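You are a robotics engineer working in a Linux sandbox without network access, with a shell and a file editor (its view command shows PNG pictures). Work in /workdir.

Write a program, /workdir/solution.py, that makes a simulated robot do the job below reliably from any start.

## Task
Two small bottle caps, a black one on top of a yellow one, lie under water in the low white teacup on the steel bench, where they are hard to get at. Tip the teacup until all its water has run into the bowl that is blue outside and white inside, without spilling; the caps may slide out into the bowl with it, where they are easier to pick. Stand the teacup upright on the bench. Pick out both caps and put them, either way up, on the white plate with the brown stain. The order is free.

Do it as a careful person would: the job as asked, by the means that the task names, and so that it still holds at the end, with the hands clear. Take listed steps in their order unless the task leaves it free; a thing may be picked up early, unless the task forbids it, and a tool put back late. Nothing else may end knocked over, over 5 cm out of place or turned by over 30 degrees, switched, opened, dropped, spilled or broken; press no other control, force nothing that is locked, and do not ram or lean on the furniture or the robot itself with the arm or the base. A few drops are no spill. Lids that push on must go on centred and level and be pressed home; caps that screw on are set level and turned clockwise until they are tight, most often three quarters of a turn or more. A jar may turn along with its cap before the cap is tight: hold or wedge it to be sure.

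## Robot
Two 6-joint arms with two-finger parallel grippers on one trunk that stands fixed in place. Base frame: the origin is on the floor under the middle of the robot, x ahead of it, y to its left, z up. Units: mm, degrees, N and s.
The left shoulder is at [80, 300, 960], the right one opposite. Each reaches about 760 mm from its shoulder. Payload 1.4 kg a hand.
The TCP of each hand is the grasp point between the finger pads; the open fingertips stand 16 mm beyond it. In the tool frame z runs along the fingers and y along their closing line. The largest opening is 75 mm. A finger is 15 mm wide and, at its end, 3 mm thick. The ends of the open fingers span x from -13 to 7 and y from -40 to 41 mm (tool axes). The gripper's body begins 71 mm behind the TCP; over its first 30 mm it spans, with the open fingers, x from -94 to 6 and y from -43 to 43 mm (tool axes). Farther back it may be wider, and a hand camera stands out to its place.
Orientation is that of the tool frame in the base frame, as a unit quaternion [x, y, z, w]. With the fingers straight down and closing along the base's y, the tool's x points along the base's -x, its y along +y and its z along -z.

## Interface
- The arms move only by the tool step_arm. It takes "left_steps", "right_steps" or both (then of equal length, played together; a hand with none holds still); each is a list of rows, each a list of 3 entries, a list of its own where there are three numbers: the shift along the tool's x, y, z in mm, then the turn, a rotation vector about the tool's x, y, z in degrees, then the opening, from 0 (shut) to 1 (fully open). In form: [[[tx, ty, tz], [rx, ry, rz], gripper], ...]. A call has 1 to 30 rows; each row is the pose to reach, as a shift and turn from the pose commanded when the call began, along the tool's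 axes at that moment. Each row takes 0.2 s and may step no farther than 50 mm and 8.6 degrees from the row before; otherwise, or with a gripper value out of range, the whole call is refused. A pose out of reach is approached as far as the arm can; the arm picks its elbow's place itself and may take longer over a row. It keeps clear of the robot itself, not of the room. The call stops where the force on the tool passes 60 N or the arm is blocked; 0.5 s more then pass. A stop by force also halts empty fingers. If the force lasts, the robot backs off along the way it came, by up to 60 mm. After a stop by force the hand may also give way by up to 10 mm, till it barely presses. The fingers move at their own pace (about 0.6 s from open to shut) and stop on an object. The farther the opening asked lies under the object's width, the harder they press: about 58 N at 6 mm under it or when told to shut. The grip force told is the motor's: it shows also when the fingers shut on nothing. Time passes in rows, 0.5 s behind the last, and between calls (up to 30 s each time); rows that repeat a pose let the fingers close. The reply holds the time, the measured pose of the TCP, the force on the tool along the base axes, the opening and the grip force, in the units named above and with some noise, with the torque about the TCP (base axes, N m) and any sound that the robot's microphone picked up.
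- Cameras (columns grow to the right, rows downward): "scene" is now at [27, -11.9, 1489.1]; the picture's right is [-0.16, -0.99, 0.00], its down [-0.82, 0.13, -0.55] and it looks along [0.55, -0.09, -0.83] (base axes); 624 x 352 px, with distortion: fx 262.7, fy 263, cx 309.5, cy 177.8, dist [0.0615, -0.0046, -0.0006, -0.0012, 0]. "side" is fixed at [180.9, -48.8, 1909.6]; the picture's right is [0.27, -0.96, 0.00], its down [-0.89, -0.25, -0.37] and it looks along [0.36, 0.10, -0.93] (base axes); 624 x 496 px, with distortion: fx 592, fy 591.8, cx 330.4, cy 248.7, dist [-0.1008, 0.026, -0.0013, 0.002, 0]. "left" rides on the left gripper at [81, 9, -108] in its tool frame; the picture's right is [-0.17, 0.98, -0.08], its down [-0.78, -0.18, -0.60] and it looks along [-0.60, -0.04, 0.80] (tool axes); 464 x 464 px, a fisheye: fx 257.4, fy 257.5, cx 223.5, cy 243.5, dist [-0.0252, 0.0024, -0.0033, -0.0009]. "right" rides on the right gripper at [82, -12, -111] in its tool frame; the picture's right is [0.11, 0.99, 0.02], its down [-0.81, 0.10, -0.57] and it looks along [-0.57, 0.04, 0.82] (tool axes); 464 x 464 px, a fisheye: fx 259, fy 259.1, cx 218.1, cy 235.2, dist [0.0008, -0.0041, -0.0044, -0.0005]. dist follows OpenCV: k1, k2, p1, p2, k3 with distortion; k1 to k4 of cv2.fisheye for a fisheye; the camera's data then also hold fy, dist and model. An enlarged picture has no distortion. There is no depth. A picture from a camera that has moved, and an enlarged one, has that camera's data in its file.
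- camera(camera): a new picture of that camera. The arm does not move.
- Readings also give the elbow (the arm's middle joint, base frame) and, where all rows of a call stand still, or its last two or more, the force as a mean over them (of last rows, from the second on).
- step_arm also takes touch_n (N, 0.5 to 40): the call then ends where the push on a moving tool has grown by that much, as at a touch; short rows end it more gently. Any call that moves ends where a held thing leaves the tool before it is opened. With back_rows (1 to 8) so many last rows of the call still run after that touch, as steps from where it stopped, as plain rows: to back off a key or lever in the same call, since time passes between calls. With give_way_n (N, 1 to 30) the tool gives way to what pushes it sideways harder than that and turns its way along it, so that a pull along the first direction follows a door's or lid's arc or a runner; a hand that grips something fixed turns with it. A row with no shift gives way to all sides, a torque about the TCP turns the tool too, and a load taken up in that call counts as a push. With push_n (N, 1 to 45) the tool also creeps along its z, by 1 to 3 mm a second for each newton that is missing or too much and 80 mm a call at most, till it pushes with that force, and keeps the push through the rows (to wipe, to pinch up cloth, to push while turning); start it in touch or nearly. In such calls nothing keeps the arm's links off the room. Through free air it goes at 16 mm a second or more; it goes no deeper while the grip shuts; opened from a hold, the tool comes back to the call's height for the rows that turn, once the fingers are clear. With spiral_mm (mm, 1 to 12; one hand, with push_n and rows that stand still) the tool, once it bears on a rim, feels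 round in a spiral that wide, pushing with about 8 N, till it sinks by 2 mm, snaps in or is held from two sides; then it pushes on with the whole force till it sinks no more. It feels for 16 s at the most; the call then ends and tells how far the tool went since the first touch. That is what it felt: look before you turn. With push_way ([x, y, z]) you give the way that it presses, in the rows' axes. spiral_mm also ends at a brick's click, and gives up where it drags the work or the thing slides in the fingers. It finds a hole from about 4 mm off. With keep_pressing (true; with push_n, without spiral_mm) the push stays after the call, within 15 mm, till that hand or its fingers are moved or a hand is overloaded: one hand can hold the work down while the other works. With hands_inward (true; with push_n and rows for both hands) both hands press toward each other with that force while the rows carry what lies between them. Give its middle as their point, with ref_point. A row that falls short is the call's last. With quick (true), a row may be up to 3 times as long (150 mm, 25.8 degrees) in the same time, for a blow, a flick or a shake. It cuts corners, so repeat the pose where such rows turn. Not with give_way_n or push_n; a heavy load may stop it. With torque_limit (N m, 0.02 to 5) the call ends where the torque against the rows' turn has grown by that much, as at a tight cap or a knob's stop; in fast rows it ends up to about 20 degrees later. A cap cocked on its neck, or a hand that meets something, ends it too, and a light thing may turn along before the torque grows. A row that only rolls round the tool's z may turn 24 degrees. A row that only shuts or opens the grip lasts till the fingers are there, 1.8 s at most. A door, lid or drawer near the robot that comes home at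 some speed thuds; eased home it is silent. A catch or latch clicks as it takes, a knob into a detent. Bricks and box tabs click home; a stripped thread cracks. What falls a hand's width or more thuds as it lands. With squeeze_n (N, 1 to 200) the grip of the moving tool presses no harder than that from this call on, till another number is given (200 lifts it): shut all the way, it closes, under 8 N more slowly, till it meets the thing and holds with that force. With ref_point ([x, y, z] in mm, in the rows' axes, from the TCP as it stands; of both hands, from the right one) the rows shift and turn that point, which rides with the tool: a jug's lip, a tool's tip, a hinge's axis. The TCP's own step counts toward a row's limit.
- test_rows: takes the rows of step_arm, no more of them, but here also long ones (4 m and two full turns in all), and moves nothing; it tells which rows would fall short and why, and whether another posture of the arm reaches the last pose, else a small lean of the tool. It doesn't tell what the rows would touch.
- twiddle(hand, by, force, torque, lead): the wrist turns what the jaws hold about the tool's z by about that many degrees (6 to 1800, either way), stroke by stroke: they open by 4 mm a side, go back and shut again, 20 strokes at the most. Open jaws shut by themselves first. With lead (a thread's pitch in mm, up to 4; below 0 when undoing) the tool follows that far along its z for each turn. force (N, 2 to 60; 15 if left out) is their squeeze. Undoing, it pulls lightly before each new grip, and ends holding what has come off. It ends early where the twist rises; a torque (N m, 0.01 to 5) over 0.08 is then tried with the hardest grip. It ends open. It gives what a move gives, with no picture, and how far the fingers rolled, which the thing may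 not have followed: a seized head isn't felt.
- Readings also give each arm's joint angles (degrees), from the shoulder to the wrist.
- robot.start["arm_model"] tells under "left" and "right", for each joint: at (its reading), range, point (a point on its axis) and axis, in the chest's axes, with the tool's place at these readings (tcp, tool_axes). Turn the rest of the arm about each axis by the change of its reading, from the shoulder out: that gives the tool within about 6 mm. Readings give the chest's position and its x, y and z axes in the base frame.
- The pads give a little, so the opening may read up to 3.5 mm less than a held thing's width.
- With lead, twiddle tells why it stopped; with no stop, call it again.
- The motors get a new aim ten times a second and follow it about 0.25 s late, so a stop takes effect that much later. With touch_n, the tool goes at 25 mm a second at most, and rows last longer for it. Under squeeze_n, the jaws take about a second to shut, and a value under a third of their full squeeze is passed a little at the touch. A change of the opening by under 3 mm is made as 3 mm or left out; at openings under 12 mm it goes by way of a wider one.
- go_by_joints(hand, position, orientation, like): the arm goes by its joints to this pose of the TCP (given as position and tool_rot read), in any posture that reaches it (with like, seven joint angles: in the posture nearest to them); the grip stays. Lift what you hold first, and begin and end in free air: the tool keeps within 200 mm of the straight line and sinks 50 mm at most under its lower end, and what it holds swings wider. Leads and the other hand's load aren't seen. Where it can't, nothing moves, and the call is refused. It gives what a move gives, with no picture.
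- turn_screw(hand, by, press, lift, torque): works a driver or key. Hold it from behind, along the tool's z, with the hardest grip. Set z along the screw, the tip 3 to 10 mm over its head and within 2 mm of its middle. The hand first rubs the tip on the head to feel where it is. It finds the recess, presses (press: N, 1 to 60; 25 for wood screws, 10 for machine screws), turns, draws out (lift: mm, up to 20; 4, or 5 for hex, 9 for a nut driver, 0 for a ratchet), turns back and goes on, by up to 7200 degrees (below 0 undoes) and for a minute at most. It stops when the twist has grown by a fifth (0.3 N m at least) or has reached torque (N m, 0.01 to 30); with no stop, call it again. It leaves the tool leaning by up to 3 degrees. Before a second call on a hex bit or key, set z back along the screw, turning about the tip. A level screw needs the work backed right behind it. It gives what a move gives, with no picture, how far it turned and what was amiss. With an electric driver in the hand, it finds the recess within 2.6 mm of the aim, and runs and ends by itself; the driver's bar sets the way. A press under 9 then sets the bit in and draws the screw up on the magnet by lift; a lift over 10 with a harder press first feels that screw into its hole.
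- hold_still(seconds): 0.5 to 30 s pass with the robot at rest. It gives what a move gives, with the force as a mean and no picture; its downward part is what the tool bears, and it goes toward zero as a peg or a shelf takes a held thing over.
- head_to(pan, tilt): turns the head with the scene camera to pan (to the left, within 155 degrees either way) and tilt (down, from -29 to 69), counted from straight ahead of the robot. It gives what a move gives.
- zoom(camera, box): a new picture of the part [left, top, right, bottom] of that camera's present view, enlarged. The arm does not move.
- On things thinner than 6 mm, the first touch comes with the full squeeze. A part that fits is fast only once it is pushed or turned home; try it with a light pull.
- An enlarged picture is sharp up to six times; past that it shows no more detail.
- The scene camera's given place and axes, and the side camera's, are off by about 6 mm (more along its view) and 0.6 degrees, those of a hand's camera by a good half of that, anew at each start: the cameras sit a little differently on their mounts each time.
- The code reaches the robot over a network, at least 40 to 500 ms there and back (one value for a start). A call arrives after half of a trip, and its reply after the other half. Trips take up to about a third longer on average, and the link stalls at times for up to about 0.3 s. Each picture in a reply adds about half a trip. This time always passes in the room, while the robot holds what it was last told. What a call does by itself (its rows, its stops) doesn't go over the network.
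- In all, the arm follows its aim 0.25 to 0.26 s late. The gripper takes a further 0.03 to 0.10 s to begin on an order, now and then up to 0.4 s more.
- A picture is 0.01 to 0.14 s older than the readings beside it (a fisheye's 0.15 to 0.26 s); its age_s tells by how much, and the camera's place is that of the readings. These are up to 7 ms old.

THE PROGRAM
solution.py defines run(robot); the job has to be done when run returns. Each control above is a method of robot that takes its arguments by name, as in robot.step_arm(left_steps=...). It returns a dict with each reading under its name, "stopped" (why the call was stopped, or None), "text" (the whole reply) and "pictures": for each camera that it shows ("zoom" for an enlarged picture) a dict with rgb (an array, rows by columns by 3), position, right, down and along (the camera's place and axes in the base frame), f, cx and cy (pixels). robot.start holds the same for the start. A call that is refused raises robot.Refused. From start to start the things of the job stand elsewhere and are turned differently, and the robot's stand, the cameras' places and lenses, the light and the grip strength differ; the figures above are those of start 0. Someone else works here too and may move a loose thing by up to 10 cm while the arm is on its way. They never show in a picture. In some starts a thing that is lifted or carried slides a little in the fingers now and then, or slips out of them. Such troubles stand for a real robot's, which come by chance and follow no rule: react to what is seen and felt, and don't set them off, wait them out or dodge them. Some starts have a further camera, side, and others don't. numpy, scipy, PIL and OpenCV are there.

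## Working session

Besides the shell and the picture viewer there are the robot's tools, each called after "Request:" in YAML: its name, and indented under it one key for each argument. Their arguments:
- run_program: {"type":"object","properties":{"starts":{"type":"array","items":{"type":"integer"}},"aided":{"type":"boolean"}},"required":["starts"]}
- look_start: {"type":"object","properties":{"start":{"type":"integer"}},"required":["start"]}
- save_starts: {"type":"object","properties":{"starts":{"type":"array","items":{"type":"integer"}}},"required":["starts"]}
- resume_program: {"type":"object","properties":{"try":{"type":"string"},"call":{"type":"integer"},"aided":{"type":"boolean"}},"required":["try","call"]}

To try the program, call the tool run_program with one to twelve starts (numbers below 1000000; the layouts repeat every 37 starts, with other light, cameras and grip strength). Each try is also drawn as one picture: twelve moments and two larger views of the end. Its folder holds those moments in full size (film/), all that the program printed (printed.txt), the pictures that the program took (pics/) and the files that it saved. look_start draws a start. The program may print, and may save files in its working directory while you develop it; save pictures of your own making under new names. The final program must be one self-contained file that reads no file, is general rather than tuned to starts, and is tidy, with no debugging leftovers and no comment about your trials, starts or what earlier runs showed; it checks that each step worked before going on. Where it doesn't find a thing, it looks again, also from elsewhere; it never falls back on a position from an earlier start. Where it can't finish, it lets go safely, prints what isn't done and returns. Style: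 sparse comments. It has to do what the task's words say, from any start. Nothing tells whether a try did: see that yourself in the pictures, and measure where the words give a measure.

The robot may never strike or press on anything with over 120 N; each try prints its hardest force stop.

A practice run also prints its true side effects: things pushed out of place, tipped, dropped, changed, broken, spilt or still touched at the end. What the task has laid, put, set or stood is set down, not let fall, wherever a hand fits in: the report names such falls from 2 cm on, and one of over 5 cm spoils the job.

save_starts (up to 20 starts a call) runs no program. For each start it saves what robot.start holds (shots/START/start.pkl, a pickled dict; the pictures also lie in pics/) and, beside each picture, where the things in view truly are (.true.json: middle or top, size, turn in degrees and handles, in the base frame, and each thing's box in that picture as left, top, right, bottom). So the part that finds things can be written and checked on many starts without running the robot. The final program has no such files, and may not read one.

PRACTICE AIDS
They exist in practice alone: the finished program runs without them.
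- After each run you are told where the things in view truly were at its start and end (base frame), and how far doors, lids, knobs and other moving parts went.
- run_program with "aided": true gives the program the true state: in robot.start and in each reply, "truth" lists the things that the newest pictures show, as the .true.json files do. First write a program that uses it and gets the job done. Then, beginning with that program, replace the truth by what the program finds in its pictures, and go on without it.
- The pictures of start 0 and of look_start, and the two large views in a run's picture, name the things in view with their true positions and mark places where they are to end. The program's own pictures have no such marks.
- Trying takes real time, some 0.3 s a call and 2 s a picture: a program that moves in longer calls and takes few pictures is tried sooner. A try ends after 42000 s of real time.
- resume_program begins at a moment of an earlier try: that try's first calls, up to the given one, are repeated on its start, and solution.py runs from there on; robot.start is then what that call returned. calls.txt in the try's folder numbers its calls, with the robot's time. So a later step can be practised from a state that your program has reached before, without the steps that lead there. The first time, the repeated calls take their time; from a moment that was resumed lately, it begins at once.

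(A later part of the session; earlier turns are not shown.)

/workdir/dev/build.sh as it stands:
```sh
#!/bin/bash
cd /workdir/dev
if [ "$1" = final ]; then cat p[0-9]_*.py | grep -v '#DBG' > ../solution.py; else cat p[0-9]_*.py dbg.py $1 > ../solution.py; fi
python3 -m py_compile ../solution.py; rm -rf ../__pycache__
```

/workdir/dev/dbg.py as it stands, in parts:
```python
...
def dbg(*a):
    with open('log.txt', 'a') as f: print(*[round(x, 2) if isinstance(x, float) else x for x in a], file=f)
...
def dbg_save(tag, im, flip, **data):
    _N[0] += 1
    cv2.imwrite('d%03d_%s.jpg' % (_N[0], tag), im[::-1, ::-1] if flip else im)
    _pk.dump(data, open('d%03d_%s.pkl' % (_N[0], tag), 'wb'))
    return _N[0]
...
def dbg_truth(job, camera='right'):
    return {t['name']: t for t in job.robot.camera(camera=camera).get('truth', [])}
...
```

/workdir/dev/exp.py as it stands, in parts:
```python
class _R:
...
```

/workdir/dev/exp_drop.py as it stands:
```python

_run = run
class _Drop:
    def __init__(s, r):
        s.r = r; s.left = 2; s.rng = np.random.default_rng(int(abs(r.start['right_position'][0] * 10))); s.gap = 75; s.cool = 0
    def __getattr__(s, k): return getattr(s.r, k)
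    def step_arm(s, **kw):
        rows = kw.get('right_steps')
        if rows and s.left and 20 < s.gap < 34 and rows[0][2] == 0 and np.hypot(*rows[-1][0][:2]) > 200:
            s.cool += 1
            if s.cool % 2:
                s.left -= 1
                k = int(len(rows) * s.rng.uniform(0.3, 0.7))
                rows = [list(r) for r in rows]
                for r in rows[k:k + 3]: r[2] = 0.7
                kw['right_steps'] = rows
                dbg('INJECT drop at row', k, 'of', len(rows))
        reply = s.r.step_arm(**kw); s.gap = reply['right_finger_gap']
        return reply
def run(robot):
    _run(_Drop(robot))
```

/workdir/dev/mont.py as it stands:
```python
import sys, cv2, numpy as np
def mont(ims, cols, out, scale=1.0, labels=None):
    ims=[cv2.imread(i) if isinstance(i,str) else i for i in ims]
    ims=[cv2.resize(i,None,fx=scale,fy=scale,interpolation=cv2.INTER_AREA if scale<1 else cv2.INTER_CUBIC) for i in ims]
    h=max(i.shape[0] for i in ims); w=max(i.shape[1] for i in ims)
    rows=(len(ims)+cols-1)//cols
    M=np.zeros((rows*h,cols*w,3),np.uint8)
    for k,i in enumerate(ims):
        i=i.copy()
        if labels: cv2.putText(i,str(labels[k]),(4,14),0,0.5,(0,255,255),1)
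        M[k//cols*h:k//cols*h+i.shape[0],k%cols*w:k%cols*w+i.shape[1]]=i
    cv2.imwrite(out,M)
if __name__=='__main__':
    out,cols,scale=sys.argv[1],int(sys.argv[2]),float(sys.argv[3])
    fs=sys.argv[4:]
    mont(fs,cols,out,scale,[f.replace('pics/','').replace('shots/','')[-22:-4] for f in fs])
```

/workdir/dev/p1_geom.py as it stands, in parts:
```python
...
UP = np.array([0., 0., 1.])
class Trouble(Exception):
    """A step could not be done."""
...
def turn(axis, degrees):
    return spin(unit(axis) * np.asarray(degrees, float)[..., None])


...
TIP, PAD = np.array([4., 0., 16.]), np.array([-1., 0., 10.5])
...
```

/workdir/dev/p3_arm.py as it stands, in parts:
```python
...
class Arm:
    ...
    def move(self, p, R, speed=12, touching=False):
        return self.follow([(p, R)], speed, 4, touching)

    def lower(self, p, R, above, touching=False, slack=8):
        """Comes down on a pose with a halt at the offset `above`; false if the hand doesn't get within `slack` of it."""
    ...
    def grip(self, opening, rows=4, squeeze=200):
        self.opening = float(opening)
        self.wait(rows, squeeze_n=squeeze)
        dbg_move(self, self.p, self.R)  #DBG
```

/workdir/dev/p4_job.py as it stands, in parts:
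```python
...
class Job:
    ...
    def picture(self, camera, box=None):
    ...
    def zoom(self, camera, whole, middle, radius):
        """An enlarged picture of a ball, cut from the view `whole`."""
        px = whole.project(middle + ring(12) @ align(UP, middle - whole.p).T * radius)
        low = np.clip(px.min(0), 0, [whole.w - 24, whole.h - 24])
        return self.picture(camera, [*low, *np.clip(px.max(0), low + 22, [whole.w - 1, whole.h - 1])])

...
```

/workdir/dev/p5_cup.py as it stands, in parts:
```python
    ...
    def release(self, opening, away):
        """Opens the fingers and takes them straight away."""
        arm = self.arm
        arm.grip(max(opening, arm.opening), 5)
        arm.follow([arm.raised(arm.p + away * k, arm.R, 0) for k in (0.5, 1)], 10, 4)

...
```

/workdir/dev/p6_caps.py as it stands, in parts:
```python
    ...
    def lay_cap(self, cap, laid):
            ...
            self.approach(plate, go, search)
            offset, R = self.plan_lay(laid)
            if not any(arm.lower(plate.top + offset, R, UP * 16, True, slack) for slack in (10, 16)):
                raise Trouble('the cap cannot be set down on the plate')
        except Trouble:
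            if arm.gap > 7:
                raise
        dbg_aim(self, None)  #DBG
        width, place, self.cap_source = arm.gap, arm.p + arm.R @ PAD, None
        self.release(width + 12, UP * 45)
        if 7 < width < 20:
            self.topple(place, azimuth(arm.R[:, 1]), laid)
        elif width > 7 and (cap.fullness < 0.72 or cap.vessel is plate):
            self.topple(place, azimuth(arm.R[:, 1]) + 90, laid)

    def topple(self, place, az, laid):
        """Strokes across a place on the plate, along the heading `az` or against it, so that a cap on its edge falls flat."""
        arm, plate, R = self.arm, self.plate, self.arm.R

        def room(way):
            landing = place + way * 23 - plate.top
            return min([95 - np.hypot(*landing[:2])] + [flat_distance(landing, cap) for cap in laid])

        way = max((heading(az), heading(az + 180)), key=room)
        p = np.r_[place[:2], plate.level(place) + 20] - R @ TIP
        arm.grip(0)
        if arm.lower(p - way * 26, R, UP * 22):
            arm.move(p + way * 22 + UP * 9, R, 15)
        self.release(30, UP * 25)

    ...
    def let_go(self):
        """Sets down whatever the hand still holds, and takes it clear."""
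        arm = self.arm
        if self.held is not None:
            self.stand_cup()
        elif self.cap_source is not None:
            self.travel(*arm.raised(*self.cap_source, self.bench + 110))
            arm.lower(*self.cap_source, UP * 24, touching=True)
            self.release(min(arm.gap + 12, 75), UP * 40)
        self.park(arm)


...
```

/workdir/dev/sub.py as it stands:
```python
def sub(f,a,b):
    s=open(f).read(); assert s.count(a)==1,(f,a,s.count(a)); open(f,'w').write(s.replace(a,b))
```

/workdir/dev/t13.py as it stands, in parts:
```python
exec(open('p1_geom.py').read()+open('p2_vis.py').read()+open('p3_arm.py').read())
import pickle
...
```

View /tmp/m.png

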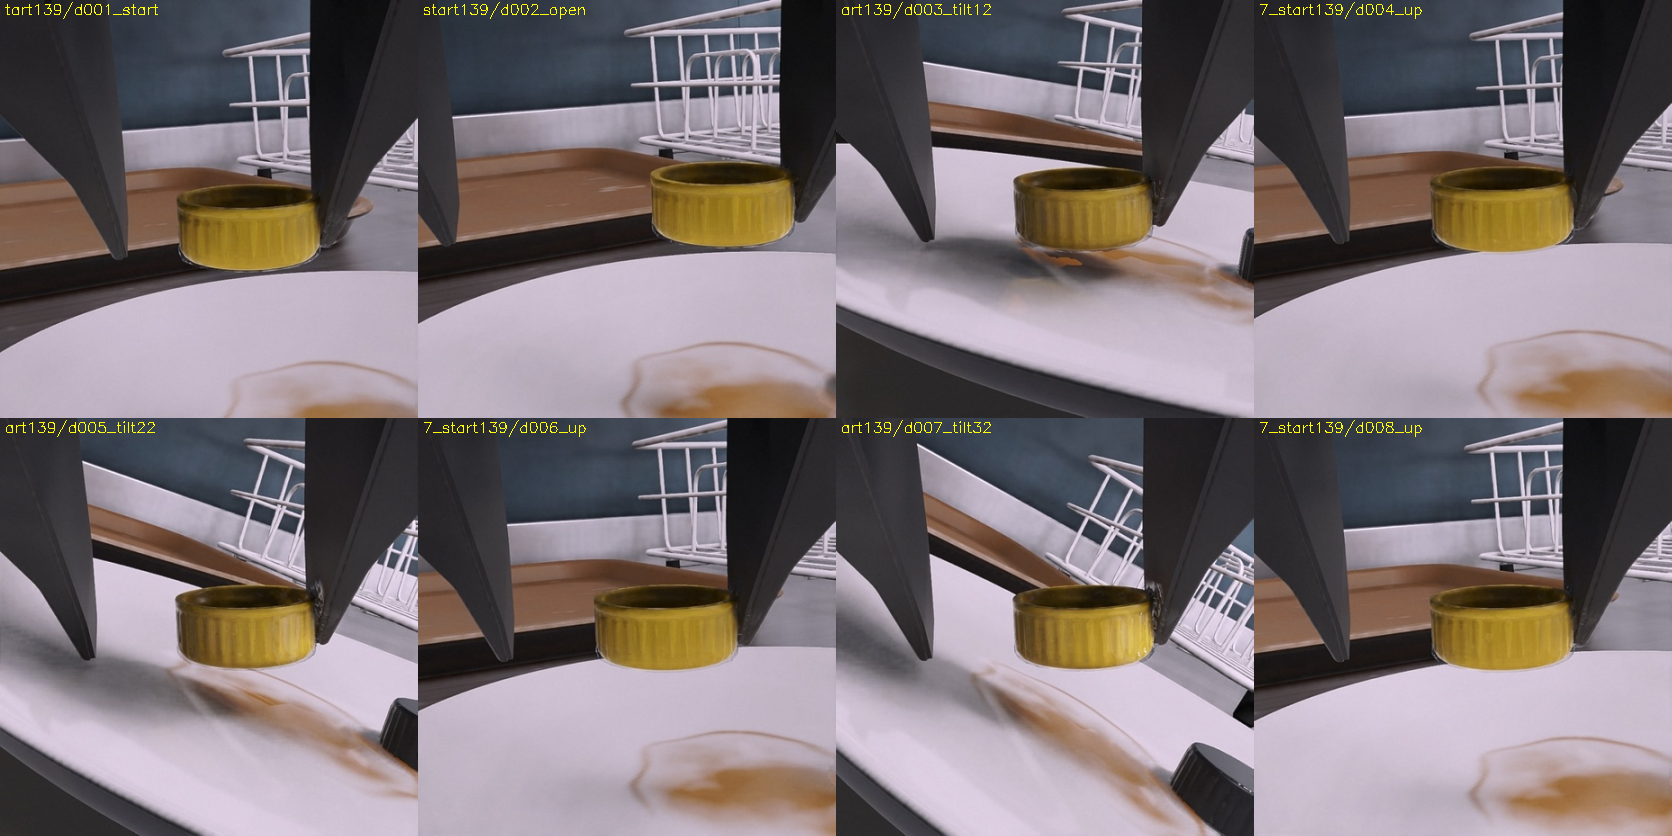

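```bash
cd /workdir/dev && cat resume_head.py > exp.py && cat >> exp.py <<'E'
def run(robot):
    j = Job(_R(robot)); arm = j.arm = j.arms[1]
    p, R = arm.p - UP * 45, arm.R
    def look(tag):
        v = j.picture('left'); dbg_save(tag, j.zoom('left', v, arm.p + arm.R @ PAD, 45).rgb[..., ::-1], True)
        T = dbg_truth(j, 'left'); dbg(tag, T.get('lid', {}).get('centre'), T.get('lid', {}).get('tilt'))
    tip = p + R @ TIP - UP * 14
    arm.move(tip - R @ TIP, R, 8, True); look('press')
    for a in (25, -15):
        Q = turn(R[:, 1], a) @ R
        arm.move(tip - Q @ TIP, Q, 8, True); look('rock%d' % a)
        arm.move(tip - Q @ TIP + UP * 35, Q); look('up')
        arm.move(tip - Q @ TIP, Q, 8, True)
    arm.move(p + UP * 45, R)
E
./build.sh exp.py
```

```text
(no output)
```

Request:
resume_program:
  try: "025_start139"
  call: 158
  aided: true

```text
start 139: the program ran to its end; ended at 327 s after 25 calls; force stops 0; side effects: none; picture: runs/028_start139/film.png
truly, at the start (base frame, mm): used teacup middle [545.0, -112.0, 884.0], turned -85.0 degrees; used bowl middle [621.0, -345.0, 887.0], turned -172.0 degrees; steel bench top top [715.0, 338.0, 853.0], turned -85.0 degrees; drink bottle cap middle [544.0, -100.0, 879.0], turned -85.0 degrees; used plate middle [574.0, 171.0, 863.0], turned -54.0 degrees; used paper cup middle [597.0, 368.0, 883.0], turned -79.0 degrees; steel bench drawer middle [546.0, 322.0, 712.0], slid to 0.0 (shut 0.0, open 605.0); used fork middle [421.0, 672.0, 864.0], turned -85.0 degrees; bread crumb middle [563.0, 635.0, 857.0], turned 11.0 degrees; used teaspoon middle [497.0, 733.0, 861.0], turned -93.0 degrees
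truly, at the end (base frame, mm): used teacup middle [539.0, -111.0, 884.0], turned -98.0 degrees; used bowl middle [623.0, -354.0, 887.0], turned -174.0 degrees; steel bench top top [715.0, 338.0, 853.0], turned -85.0 degrees; drink bottle cap middle [573.0, 131.0, 866.0], turned -175.0 degrees; used plate middle [578.0, 170.0, 863.0], turned -54.0 degrees; lid middle [584.0, 197.0, 866.0], turned 128.0 degrees; used paper cup middle [597.0, 368.0, 883.0], turned -79.0 degrees; steel bench drawer middle [546.0, 322.0, 712.0], slid to 0.0 (shut 0.0, open 605.0); return tray middle [902.0, 256.0, 864.0], turned -85.0 degrees; pump bottle of dish soap middle [783.0, 566.0, 922.0], turned -85.0 degrees; pump bottle of dish soap pump middle [782.0, 576.0, 1012.0], slid to -0.0 (shut 0.0, open 13.0); used mug middle [964.0, 397.0, 905.0], turned -65.0 degrees
truly, parts that move: steel bench drawer slides from 0 (shut) to 605 (open) mm: 0 at the start, 0 to 0 on the way, 0 at the end; pump bottle of dish soap pump slides from 0 (shut) to 13 (open) mm: -0 at the start, -0 to -0 on the way, -0 at the end
```

```bash
cd /workdir && cut -c1-140 runs/028_start139/log.txt; python3 dev/mont.py /tmp/m.png 5 0.7 runs/028_start139/d*.jpg
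```

```text
has model True
   l 309.0 [575 201 867] e [ 2.3  0.1 10.9] r1.3 F [0 0 2] q [99  2 86 -4] g 42.8 0.1 
press [581.0, 194.0, 867.0] 177
   l 312.1 [582 200 869] e [ 4.5  0.4 14.2] r1.4 F [-8  2 -1] q [48 55 89 -5] g 42.8 0.0 
rock25 [586.0, 196.0, 872.0] 157
   l 314.1 [582 200 904] e [ 4.  -0.5 12.1] r1.4 F [-8  1 -2] q [37 64 89 -5] g 42.8 0.1 
up [585.0, 196.0, 905.0] 157
   l 316.9 [582 200 869] e [ 3.4 -1.2  9. ] r1.3 F [5 0 4] q [49 54 88 -5] g 42.8 0.0 
   l 320.1 [572 202 864] e [ 5.3  1.  22. ] r1.5 F [ 2 -1  7] q [115 -24  85  -4] g 42.8 0.1 
rock-15 [584.0, 197.0, 866.0] 180
   l 322.2 [572 202 899] e [ 1.4 -0.9  7.6] r1.5 F [-1  1 -1] q [115 -20  85  -4] g 42.8 0.0 
up [584.0, 197.0, 866.0] 180
   l 325.0 [572 202 864] e [ 3.3  0.5 22. ] r1.5 F [-3  1 11] q [116 -24  84  -4] g 42.8 0.0 
   l 327.2 [575 201 926] e [1.5 2.9 8.9] r1.2 F [-5  2  0] q [92 14 86 -5] g 42.8 0.0 
```

View /tmp/m.png

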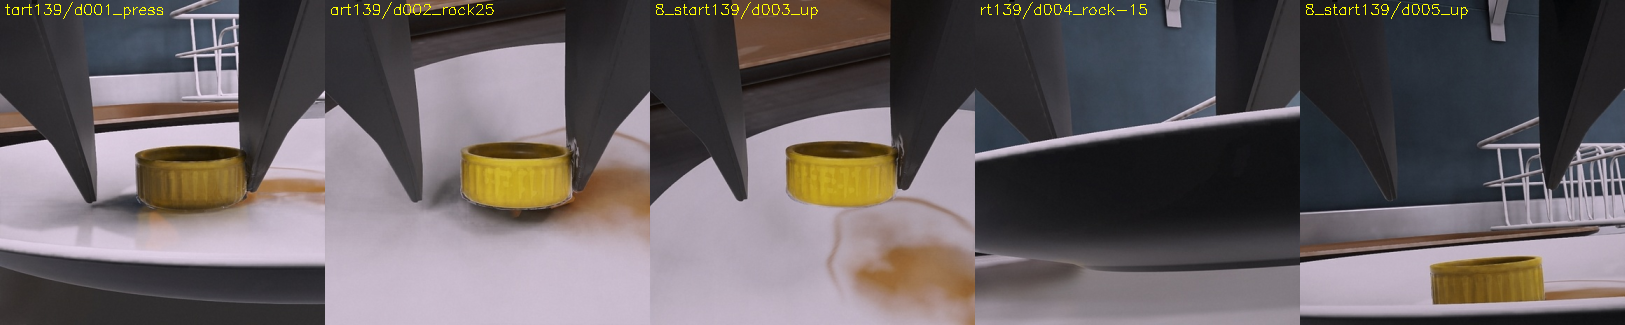

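```bash
cd /workdir/dev && cat resume_head.py > exp.py && cat >> exp.py <<'E'
def run(robot):
    j = Job(_R(robot)); arm = j.arm = j.arms[1]
    p, R = arm.p - UP * 45, arm.R
    def look(tag):
        T = dbg_truth(j, 'left'); dbg(tag, T.get('lid', {}).get('centre'), T.get('lid', {}).get('tilt')); return T['lid']['centre'][2]
    for d in (14, 17, 20, 23, 26, 30):
        arm.move(p - UP * d, R, 6, True); look('press')
        arm.move(p + UP * 20, R)
        if look('up') < 870: break
E
./build.sh exp.py
```

```text
(no output)
```

Request:
resume_program:
  try: "025_start139"
  call: 158
  aided: true

```text
start 139: the program ran to its end; ended at 326 s after 18 calls; force stops 0; side effects: the hand isn't clear of bottle/cap; picture: runs/029_start139/film.png
truly, at the start (base frame, mm): used teacup middle [545.0, -112.0, 884.0], turned -85.0 degrees; used bowl middle [621.0, -345.0, 887.0], turned -172.0 degrees; steel bench top top [715.0, 338.0, 853.0], turned -85.0 degrees; drink bottle cap middle [544.0, -100.0, 879.0], turned -85.0 degrees; used plate middle [574.0, 171.0, 863.0], turned -54.0 degrees; used paper cup middle [597.0, 368.0, 883.0], turned -79.0 degrees; steel bench drawer middle [546.0, 322.0, 712.0], slid to 0.0 (shut 0.0, open 605.0); used fork middle [421.0, 672.0, 864.0], turned -85.0 degrees; bread crumb middle [563.0, 635.0, 857.0], turned 11.0 degrees; used teaspoon middle [497.0, 733.0, 861.0], turned -93.0 degrees
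truly, at the end (base frame, mm): used teacup middle [539.0, -111.0, 884.0], turned -98.0 degrees; used bowl middle [623.0, -354.0, 887.0], turned -174.0 degrees; steel bench top top [715.0, 338.0, 853.0], turned -85.0 degrees; drink bottle cap middle [572.0, 130.0, 866.0], turned -175.0 degrees; used plate middle [578.0, 169.0, 863.0], turned -54.0 degrees; lid middle [584.0, 195.0, 866.0], turned 132.0 degrees; used paper cup middle [597.0, 368.0, 883.0], turned -79.0 degrees; steel bench drawer middle [546.0, 322.0, 712.0], slid to 0.0 (shut 0.0, open 605.0); return tray middle [902.0, 256.0, 864.0], turned -85.0 degrees; pump bottle of dish soap middle [783.0, 566.0, 922.0], turned -85.0 degrees; used mug middle [964.0, 397.0, 905.0], turned -65.0 degrees; pump bottle of dish soap pump middle [782.0, 576.0, 1012.0], slid to -0.0 (shut 0.0, open 13.0)
truly, parts that move: steel bench drawer slides from 0 (shut) to 605 (open) mm: 0 at the start, 0 to 0 on the way, 0 at the end; pump bottle of dish soap pump slides from 0 (shut) to 13 (open) mm: -0 at the start, -0 to -0 on the way, -0 at the end
```

```bash
cd /workdir && cut -c1-140 runs/029_start139/log.txt; grep -h -B3 '^TRUE' runs/019_*/log.txt runs/02[45]_*/log.txt | python3 -c "
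import sys,re,numpy as np
out=[]
for l in sys.stdin:
    if l.startswith('TRUE'):
        v=[[float(x) for x in re.findall(r'-?\d+\.?\d*',s)] for s in l.split(';')]
        pad=np.array(v[-1])
        for c in v[:-1]:
            if np.hypot(*(c[:2]-pad[:2]))<15 and float(prev.split(' g ')[1].split()[0])<35: out.append((c[2]-15.5*abs(np.sin(np.radians(c[3])))-6.2*abs(np.cos(np.radians(c[3])))-6.3,c[2]-pad[2]))
    elif l.startswith('   '): prev=l
print(np.round(np.sort(np.array(out),0).T,1))"
```

```text
has model True
   l 309.4 [575 201 867] e [ 1.8 -0.  10.8] r1.3 F [-1  0  2] q [99  2 86 -4] g 42.8 0.1 
press [581.0, 194.0, 867.0] 178
   l 311.4 [575 201 901] e [ 3.2 -1.  10.5] r1.0 F [ 8 -1 -1] q [94 10 86 -4] g 42.8 0.0 
up [582.0, 194.0, 900.0] 178
   l 314.3 [575 201 864] e [ 4.5 -0.7 13.3] r1.9 F [ 0 -1  2] q [99  2 86 -4] g 42.8 0.1 
press [584.0, 193.0, 867.0] 178
   l 316.2 [575 201 901] e [ 2.5 -0.2  2.6] r0.7 F [ 2  0 -2] q [95  9 86 -4] g 42.8 0.0 
up [581.0, 194.0, 892.0] 178
   l 319.2 [575 201 861] e [ 6.7 -0.7 16.3] r2.2 F [-1  0  3] q [99  1 86 -4] g 42.8 0.0 
press [586.0, 193.0, 867.0] 179
   l 321.1 [575 201 901] e [-0.6  0.6  1.5] r0.4 F [ 0 -1 -3] q [96  9 86 -4] g 42.8 0.0 
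up [578.0, 195.0, 890.0] 178
   l 324.1 [575 201 858] e [ 8.6 -2.  19.2] r3.0 F [-2  0  3] q [99  0 86 -4] g 42.8 0.0 
press [584.0, 195.0, 866.0] 180
   l 326.0 [575 201 901] e [0.6 1.2 2.4] r0.3 F [ 0 -1 -1] q [95 10 86 -4] g 42.8 0.0 
up [584.0, 195.0, 866.0] 180
[[-0.8 -0.3 -0.2  0.1  0.2  0.2  0.2  0.2  0.2  0.2  0.4  0.5  0.5  0.5
   0.5  0.6  0.7  0.7  1.2  1.2  1.4  1.4  1.6  1.7  2.7  2.7  3.   3.9
   4.1  4.4  5.9]
 [-7.5 -5.6 -4.5 -4.1 -3.5 -3.4 -3.3 -3.  -1.9 -1.7 -1.4 -1.1 -0.1  0.1
   0.2  0.2  0.3  0.3  0.3  0.4  0.4  1.   1.4  2.5  3.3  3.6  4.4  4.5
   4.6  5.6  6.9]]
```

```bash
cd /workdir/dev && python3 - <<'E'
from sub import sub
sub('p6_caps.py','''        width, place, self.cap_source = arm.gap, arm.p + arm.R @ PAD, None
        self.release(width + 12, UP * 45)
''','''        width, place = arm.gap, arm.p + arm.R @ PAD
        self.release_cap()
''')
sub('p6_caps.py','''    def topple(self, place, az, laid):''','''    def release_cap(self):
        """Lets go of the cap and feels that the fingers are empty; a cap that clings to one of them is pressed off."""
        arm = self.arm
        p, R, opening = arm.p, arm.R, arm.gap + 12
        for depth in (0, 16, 26, 36):
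            if depth:
                arm.move(p, R, 8, touching=True)
                arm.grip(opening)
                arm.move(p - UP * depth, R, 6, touching=True)
            self.release(opening, UP * 40)
            arm.grip(0, 6, squeeze=15)
            if arm.gap < 7:
                self.cap_source = None
                return
        raise Trouble('a cap clings to a finger')

    def topple(self, place, az, laid):''')
sub('p6_caps.py','''        arm.grip(0)
        if arm.lower(p - way''','''        if arm.lower(p - way''')
sub('p6_caps.py',"self.release(min(arm.gap + 12, 75), UP * 40)","self.release(arm.gap + 12, UP * 40)")
sub('p3_arm.py',"self.opening = float(opening)","self.opening = float(min(opening, 75))")
E
./build.sh
```

```text
(no output)
```

Request:
run_program:
  starts: [144,145,146,147,154,176,200,201,202,203,204,205]

```text
start 144: the program ran to its end; ended at 201 s after 92 calls; force stops 0; side effects: none; picture: runs/030_start144/film.png
truly, at the start (base frame, mm): used teacup middle [520.0, -103.0, 888.0], turned -93.0 degrees; used bowl middle [511.0, -321.0, 891.0], turned -39.0 degrees; steel bench top top [751.0, 318.0, 857.0], turned -93.0 degrees; drink bottle cap middle [521.0, -91.0, 883.0], turned -93.0 degrees; used plate middle [514.0, 137.0, 867.0], turned 165.0 degrees; steel bench drawer middle [582.0, 326.0, 716.0], slid to 0.0 (shut 0.0, open 605.0); used paper cup middle [702.0, 328.0, 886.0], turned -61.0 degrees; used fork middle [507.0, 690.0, 868.0], turned -93.0 degrees; bread crumb middle [656.0, 654.0, 860.0], turned 22.0 degrees
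truly, at the end (base frame, mm): used teacup middle [525.0, -105.0, 888.0], turned -93.0 degrees; used bowl middle [511.0, -321.0, 891.0], turned -39.0 degrees; steel bench top top [751.0, 318.0, 857.0], turned -93.0 degrees; drink bottle cap middle [511.0, 98.0, 869.0], turned -169.0 degrees; used plate middle [513.0, 139.0, 867.0], turned 164.0 degrees; lid middle [470.0, 136.0, 870.0], turned 142.0 degrees; used fork middle [507.0, 690.0, 868.0], turned -93.0 degrees; dish brush middle [466.0, 892.0, 877.0], turned -93.0 degrees
truly, parts that move: steel bench drawer slides from 0 (shut) to 605 (open) mm: 0 at the start, 0 to 0 on the way, 0 at the end

start 145: the program ran to its end; ended at 227 s after 94 calls; force stops 0; side effects: none; picture: runs/030_start145/film.png
truly, at the start (base frame, mm): used teacup middle [599.0, -63.0, 888.0], turned -86.0 degrees; used bowl middle [639.0, -287.0, 891.0], turned -39.0 degrees; steel bench top top [781.0, 381.0, 857.0], turned -86.0 degrees; drink bottle cap middle [598.0, -51.0, 883.0], turned -86.0 degrees; used plate middle [592.0, 218.0, 867.0], turned -32.0 degrees; steel bench drawer middle [612.0, 371.0, 716.0], slid to 0.0 (shut 0.0, open 605.0); used paper cup middle [713.0, 492.0, 887.0], turned -52.0 degrees; used fork middle [465.0, 733.0, 868.0], turned -105.0 degrees; used teaspoon middle [580.0, 696.0, 864.0], turned -63.0 degrees
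truly, at the end (base frame, mm): used teacup middle [599.0, -60.0, 888.0], turned -90.0 degrees; used bowl middle [639.0, -287.0, 891.0], turned -39.0 degrees; steel bench top top [781.0, 381.0, 857.0], turned -86.0 degrees; drink bottle cap middle [591.0, 172.0, 870.0], turned -46.0 degrees; used plate middle [593.0, 219.0, 867.0], turned -32.0 degrees; lid middle [553.0, 209.0, 870.0], turned 77.0 degrees; used fork middle [465.0, 733.0, 868.0], turned -105.0 degrees; used teaspoon middle [580.0, 696.0, 864.0], turned -63.0 degrees
truly, parts that move: steel bench drawer slides from 0 (shut) to 605 (open) mm: 0 at the start, 0 to 0 on the way, 0 at the end

start 146: the program ran to its end; ended at 206 s after 93 calls; force stops 0; side effects: none; picture: runs/030_start146/film.png
truly, at the start (base frame, mm): used teacup middle [539.0, -89.0, 883.0], turned -88.0 degrees; used bowl middle [557.0, -312.0, 886.0], turned 56.0 degrees; steel bench top top [735.0, 350.0, 852.0], turned -88.0 degrees; drink bottle cap middle [539.0, -77.0, 878.0], turned -88.0 degrees; used plate middle [563.0, 168.0, 862.0], turned 145.0 degrees; used paper cup middle [625.0, 372.0, 881.0], turned -140.0 degrees; steel bench drawer middle [566.0, 344.0, 710.0], slid to 0.0 (shut 0.0, open 605.0); used fork middle [439.0, 663.0, 863.0], turned -119.0 degrees; used teaspoon middle [547.0, 651.0, 859.0], turned -87.0 degrees; bread crumb middle [615.0, 686.0, 855.0], turned 96.0 degrees
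truly, at the end (base frame, mm): used teacup middle [537.0, -80.0, 883.0], turned -86.0 degrees; used bowl middle [558.0, -311.0, 886.0], turned 56.0 degrees; steel bench top top [735.0, 350.0, 852.0], turned -88.0 degrees; drink bottle cap middle [528.0, 188.0, 864.0], turned -88.0 degrees; used plate middle [564.0, 168.0, 862.0], turned 146.0 degrees; used fork middle [439.0, 663.0, 863.0], turned -119.0 degrees; used teaspoon middle [547.0, 651.0, 859.0], turned -87.0 degrees
truly, parts that move: steel bench drawer slides from 0 (shut) to 605 (open) mm: 0 at the start, 0 to 0 on the way, 0 at the end

start 147: the program ran to its end; ended at 54 s after 50 calls; force stops 0; side effects: used teacup tipped; spilled 25 ml or g; something was spilt; picture: runs/030_start147/film.png
truly, at the start (base frame, mm): used teacup middle [491.0, -114.0, 874.0], turned -92.0 degrees; used bowl middle [593.0, -356.0, 877.0], turned -74.0 degrees; steel bench top top [715.0, 312.0, 843.0], turned -92.0 degrees; drink bottle cap middle [492.0, -102.0, 869.0], turned -92.0 degrees; used plate middle [435.0, 99.0, 853.0], turned 172.0 degrees; steel bench drawer middle [545.0, 316.0, 701.0], slid to 0.0 (shut 0.0, open 605.0); used paper cup middle [636.0, 388.0, 872.0], turned -144.0 degrees; used fork middle [464.0, 679.0, 854.0], turned -92.0 degrees; used teaspoon middle [534.0, 677.0, 850.0], turned -92.0 degrees; bread crumb middle [614.0, 649.0, 846.0], turned 99.0 degrees
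truly, at the end (base frame, mm): used teacup middle [488.0, -45.0, 887.0], turned -92.0 degrees; used bowl middle [593.0, -356.0, 877.0], turned -74.0 degrees; steel bench top top [715.0, 312.0, 843.0], turned -92.0 degrees; drink bottle cap middle [414.0, 54.0, 855.0], turned -95.0 degrees; used plate middle [435.0, 99.0, 853.0], turned 172.0 degrees; lid middle [484.0, -29.0, 856.0], turned 76.0 degrees; used fork middle [464.0, 679.0, 854.0], turned -92.0 degrees; used teaspoon middle [534.0, 677.0, 850.0], turned -92.0 degrees; bread crumb middle [614.0, 649.0, 846.0], turned 99.0 degrees
truly, parts that move: steel bench drawer slides from 0 (shut) to 605 (open) mm: 0 at the start, 0 to 0 on the way, 0 at the end
Not finished (the teacup is not to be seen): the teacup is not emptied, the black cap is not on the plate, the yellow cap is not on the plate.

start 154: the program ran to its end; ended at 209 s after 113 calls; force stops 0; side effects: bottle/cap was dropped, not set down; picture: runs/030_start154/film.png
truly, at the start (base frame, mm): used teacup middle [574.0, -70.0, 877.0], turned -85.0 degrees; used bowl middle [705.0, -223.0, 880.0], turned -159.0 degrees; steel bench top top [744.0, 380.0, 846.0], turned -85.0 degrees; drink bottle cap middle [573.0, -58.0, 872.0], turned -85.0 degrees; used plate middle [569.0, 107.0, 856.0], turned 0.0 degrees; steel bench drawer middle [575.0, 364.0, 704.0], slid to 0.0 (shut 0.0, open 605.0); used paper cup middle [706.0, 366.0, 875.0], turned -119.0 degrees; used fork middle [451.0, 714.0, 857.0], turned -85.0 degrees; used teaspoon middle [520.0, 720.0, 853.0], turned -85.0 degrees; water bottle middle [726.0, 602.0, 952.0], turned 18.0 degrees
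truly, at the end (base frame, mm): used teacup middle [576.0, -71.0, 877.0], turned -88.0 degrees; used bowl middle [706.0, -222.0, 880.0], turned -159.0 degrees; steel bench top top [744.0, 380.0, 846.0], turned -85.0 degrees; drink bottle cap middle [571.0, 100.0, 858.0], turned -44.0 degrees; used plate middle [580.0, 119.0, 856.0], turned 7.0 degrees; lid middle [626.0, 138.0, 859.0], turned -66.0 degrees; used fork middle [451.0, 714.0, 857.0], turned -85.0 degrees; used teaspoon middle [520.0, 720.0, 853.0], turned -85.0 degrees; dish brush middle [382.0, 908.0, 866.0], turned -85.0 degrees
truly, parts that move: steel bench drawer slides from 0 (shut) to 605 (open) mm: 0 at the start, 0 to 0 on the way, 0 at the end

start 176: the program ran to its end; ended at 213 s after 95 calls; force stops 0; side effects: none; picture: runs/030_start176/film.png
truly, at the start (base frame, mm): used teacup middle [545.0, -112.0, 884.0], turned -85.0 degrees; used bowl middle [621.0, -345.0, 887.0], turned -172.0 degrees; steel bench top top [715.0, 338.0, 853.0], turned -85.0 degrees; drink bottle cap middle [544.0, -100.0, 879.0], turned -85.0 degrees; used plate middle [574.0, 171.0, 863.0], turned -54.0 degrees; used paper cup middle [597.0, 368.0, 883.0], turned -79.0 degrees; steel bench drawer middle [546.0, 322.0, 712.0], slid to 0.0 (shut 0.0, open 605.0); used fork middle [421.0, 672.0, 864.0], turned -85.0 degrees; bread crumb middle [563.0, 635.0, 857.0], turned 11.0 degrees; used teaspoon middle [497.0, 733.0, 861.0], turned -93.0 degrees; bread crumb middle [636.0, 660.0, 856.0], turned 34.0 degrees
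truly, at the end (base frame, mm): used teacup middle [543.0, -112.0, 884.0], turned -90.0 degrees; used bowl middle [620.0, -349.0, 887.0], turned -171.0 degrees; steel bench top top [715.0, 338.0, 853.0], turned -85.0 degrees; drink bottle cap middle [533.0, 171.0, 866.0], turned -34.0 degrees; used plate middle [575.0, 171.0, 863.0], turned -55.0 degrees; used fork middle [421.0, 672.0, 864.0], turned -85.0 degrees; used teaspoon middle [497.0, 733.0, 861.0], turned -93.0 degrees; dish brush middle [353.0, 867.0, 873.0], turned -85.0 degrees; bread crumb middle [563.0, 635.0, 857.0], turned 11.0 degrees; used paper cup middle [597.0, 368.0, 883.0], turned -79.0 degrees; bread crumb middle [596.0, 711.0, 856.0], turned -49.0 degrees
truly, parts that move: steel bench drawer slides from 0 (shut) to 605 (open) mm: 0 at the start, 0 to 0 on the way, 0 at the end; dryer start button slides from 0 (shut) to 4 (open) mm: -0 at the start, -0 to -0 on the way, -0 at the end

start 200: the program ran to its end; ended at 195 s after 92 calls; force stops 0; side effects: none; picture: runs/030_start200/film.png
truly, at the start (base frame, mm): used teacup middle [475.0, -52.0, 881.0], turned -97.0 degrees; used bowl middle [548.0, -239.0, 884.0], turned 43.0 degrees; steel bench top top [735.0, 352.0, 850.0], turned -97.0 degrees; drink bottle cap middle [476.0, -40.0, 876.0], turned -97.0 degrees; used plate middle [507.0, 232.0, 860.0], turned 13.0 degrees; steel bench drawer middle [567.0, 372.0, 709.0], slid to 0.0 (shut 0.0, open 605.0); used paper cup middle [677.0, 473.0, 880.0], turned -109.0 degrees; used fork middle [519.0, 740.0, 861.0], turned -97.0 degrees
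truly, at the end (base frame, mm): used teacup middle [488.0, -45.0, 881.0], turned -82.0 degrees; used bowl middle [546.0, -238.0, 884.0], turned 43.0 degrees; steel bench top top [735.0, 352.0, 850.0], turned -97.0 degrees; drink bottle cap middle [527.0, 198.0, 863.0], turned -50.0 degrees; used plate middle [507.0, 232.0, 860.0], turned 13.0 degrees; lid middle [482.0, 241.0, 863.0], turned -87.0 degrees; used fork middle [519.0, 740.0, 861.0], turned -97.0 degrees; used teaspoon middle [588.0, 732.0, 857.0], turned -97.0 degrees
truly, parts that move: steel bench drawer slides from 0 (shut) to 605 (open) mm: 0 at the start, 0 to 0 on the way, 0 at the end; dryer start button slides from 0 (shut) to 4 (open) mm: -0 at the start, -0 to -0 on the way, -0 at the end

start 201: the program ran to its end; ended at 224 s after 91 calls; force stops 0; side effects: none; picture: runs/030_start201/film.png
truly, at the start (base frame, mm): used teacup middle [552.0, -104.0, 879.0], turned -86.0 degrees; used bowl middle [572.0, -345.0, 882.0], turned 19.0 degrees; steel bench top top [734.0, 342.0, 848.0], turned -86.0 degrees; drink bottle cap middle [552.0, -92.0, 874.0], turned -86.0 degrees; used plate middle [512.0, 150.0, 858.0], turned 12.0 degrees; steel bench drawer middle [564.0, 330.0, 706.0], slid to 0.0 (shut 0.0, open 605.0); used paper cup middle [690.0, 433.0, 877.0], turned -30.0 degrees; used fork middle [449.0, 683.0, 859.0], turned -86.0 degrees; used teaspoon middle [577.0, 676.0, 855.0], turned -113.0 degrees; bread crumb middle [616.0, 661.0, 850.0], turned -9.0 degrees
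truly, at the end (base frame, mm): used teacup middle [550.0, -104.0, 879.0], turned -93.0 degrees; used bowl middle [572.0, -345.0, 882.0], turned 19.0 degrees; steel bench top top [734.0, 342.0, 848.0], turned -86.0 degrees; drink bottle cap middle [475.0, 171.0, 860.0], turned 76.0 degrees; used plate middle [512.0, 152.0, 858.0], turned 11.0 degrees; used fork middle [449.0, 683.0, 859.0], turned -86.0 degrees; used teaspoon middle [577.0, 676.0, 855.0], turned -113.0 degrees; dish brush middle [385.0, 879.0, 867.0], turned -86.0 degrees
truly, parts that move: steel bench drawer slides from 0 (shut) to 605 (open) mm: 0 at the start, 0 to 0 on the way, 0 at the end

start 202: the program ran to its end; ended at 225 s after 94 calls; force stops 0; side effects: none; picture: runs/030_start202/film.png
truly, at the start (base frame, mm): used teacup middle [568.0, -84.0, 874.0], turned -85.0 degrees; used bowl middle [595.0, -259.0, 877.0], turned 85.0 degrees; steel bench top top [744.0, 364.0, 843.0], turned -85.0 degrees; drink bottle cap middle [567.0, -72.0, 869.0], turned -85.0 degrees; used plate middle [463.0, 163.0, 853.0], turned 68.0 degrees; steel bench drawer middle [575.0, 350.0, 702.0], slid to 0.0 (shut 0.0, open 605.0); used paper cup middle [719.0, 447.0, 873.0], turned -72.0 degrees; used fork middle [455.0, 702.0, 854.0], turned -85.0 degrees; used teaspoon middle [579.0, 686.0, 850.0], turned -45.0 degrees
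truly, at the end (base frame, mm): used teacup middle [563.0, -84.0, 874.0], turned -93.0 degrees; used bowl middle [596.0, -259.0, 877.0], turned 85.0 degrees; steel bench top top [744.0, 364.0, 843.0], turned -85.0 degrees; drink bottle cap middle [472.0, 133.0, 855.0], turned -179.0 degrees; used plate middle [463.0, 163.0, 853.0], turned 68.0 degrees; used fork middle [455.0, 702.0, 854.0], turned -85.0 degrees; dish brush middle [390.0, 897.0, 863.0], turned -85.0 degrees; used teaspoon middle [579.0, 686.0, 850.0], turned -45.0 degrees
truly, parts that move: steel bench drawer slides from 0 (shut) to 605 (open) mm: 0 at the start, 0 to 0 on the way, 0 at the end

start 203: the program ran to its end; ended at 223 s after 101 calls; force stops 0; side effects: none; picture: runs/030_start203/film.png
truly, at the start (base frame, mm): used teacup middle [571.0, -155.0, 871.0], turned -90.0 degrees; used bowl middle [591.0, -321.0, 874.0], turned -79.0 degrees; steel bench top top [784.0, 276.0, 840.0], turned -90.0 degrees; drink bottle cap middle [572.0, -143.0, 866.0], turned -90.0 degrees; used plate middle [515.0, 159.0, 850.0], turned 127.0 degrees; steel bench drawer middle [615.0, 276.0, 699.0], slid to 0.0 (shut 0.0, open 605.0); used paper cup middle [698.0, 325.0, 869.0], turned -76.0 degrees; used fork middle [525.0, 637.0, 851.0], turned -90.0 degrees; used teaspoon middle [637.0, 674.0, 847.0], turned -102.0 degrees; water bottle middle [792.0, 485.0, 947.0], turned 10.0 degrees
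truly, at the end (base frame, mm): used teacup middle [572.0, -155.0, 871.0], turned -90.0 degrees; used bowl middle [591.0, -321.0, 874.0], turned -79.0 degrees; steel bench top top [784.0, 276.0, 840.0], turned -90.0 degrees; drink bottle cap middle [486.0, 169.0, 852.0], turned 146.0 degrees; used plate middle [516.0, 160.0, 850.0], turned 127.0 degrees; lid middle [513.0, 119.0, 853.0], turned 168.0 degrees; used fork middle [525.0, 637.0, 851.0], turned -90.0 degrees; dish brush middle [476.0, 837.0, 860.0], turned -90.0 degrees
truly, parts that move: steel bench drawer slides from 0 (shut) to 605 (open) mm: 0 at the start, 0 to 0 on the way, 0 at the end

start 204: the program ran to its end; ended at 249 s after 129 calls; force stops 0; side effects: none; picture: runs/030_start204/film.png
truly, at the start (base frame, mm): used teacup middle [498.0, -133.0, 881.0], turned -95.0 degrees; used bowl middle [576.0, -378.0, 884.0], turned -80.0 degrees; steel bench top top [745.0, 279.0, 850.0], turned -95.0 degrees; drink bottle cap middle [499.0, -121.0, 876.0], turned -95.0 degrees; used plate middle [538.0, 162.0, 860.0], turned -106.0 degrees; steel bench drawer middle [576.0, 294.0, 708.0], slid to 0.0 (shut 0.0, open 605.0); used paper cup middle [670.0, 398.0, 879.0], turned -149.0 degrees; used fork middle [516.0, 660.0, 861.0], turned -95.0 degrees; used teaspoon middle [587.0, 710.0, 857.0], turned -86.0 degrees
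truly, at the end (base frame, mm): used teacup middle [511.0, -140.0, 881.0], turned -81.0 degrees; used bowl middle [576.0, -379.0, 884.0], turned -79.0 degrees; steel bench top top [745.0, 279.0, 850.0], turned -95.0 degrees; drink bottle cap middle [552.0, 140.0, 862.0], turned -93.0 degrees; used plate middle [540.0, 164.0, 860.0], turned -106.0 degrees; used fork middle [516.0, 660.0, 861.0], turned -95.0 degrees; used teaspoon middle [587.0, 710.0, 857.0], turned -86.0 degrees; dish brush middle [484.0, 864.0, 869.0], turned -95.0 degrees
truly, parts that move: steel bench drawer slides from 0 (shut) to 605 (open) mm: 0 at the start, 0 to 0 on the way, 0 at the end; dryer start button slides from 0 (shut) to 4 (open) mm: -0 at the start, -0 to -0 on the way, -0 at the end

start 205: the program ran to its end; ended at 226 s after 94 calls; force stops 0; side effects: none; picture: runs/030_start205/film.png
truly, at the start (base frame, mm): used teacup middle [521.0, -93.0, 876.0], turned -90.0 degrees; used bowl middle [526.0, -347.0, 879.0], turned 31.0 degrees; steel bench top top [730.0, 340.0, 845.0], turned -90.0 degrees; drink bottle cap middle [521.0, -81.0, 871.0], turned -90.0 degrees; used plate middle [482.0, 260.0, 855.0], turned 154.0 degrees; used paper cup middle [627.0, 364.0, 874.0], turned -79.0 degrees; steel bench drawer middle [561.0, 339.0, 703.0], slid to 0.0 (shut 0.0, open 605.0); used fork middle [468.0, 699.0, 855.0], turned -90.0 degrees; used teaspoon middle [530.0, 726.0, 852.0], turned -96.0 degrees; water bottle middle [719.0, 575.0, 951.0], turned -83.0 degrees
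truly, at the end (base frame, mm): used teacup middle [523.0, -92.0, 876.0], turned -90.0 degrees; used bowl middle [526.0, -347.0, 879.0], turned 31.0 degrees; steel bench top top [730.0, 340.0, 845.0], turned -90.0 degrees; drink bottle cap middle [498.0, 235.0, 857.0], turned -176.0 degrees; used plate middle [482.0, 260.0, 855.0], turned 154.0 degrees; lid middle [445.0, 254.0, 857.0], turned 152.0 degrees; used fork middle [468.0, 699.0, 855.0], turned -90.0 degrees; used teaspoon middle [530.0, 726.0, 852.0], turned -96.0 degrees; dish brush middle [417.0, 899.0, 864.0], turned -90.0 degrees
truly, parts that move: steel bench drawer slides from 0 (shut) to 605 (open) mm: 0 at the start, 0 to 0 on the way, 0 at the end
```

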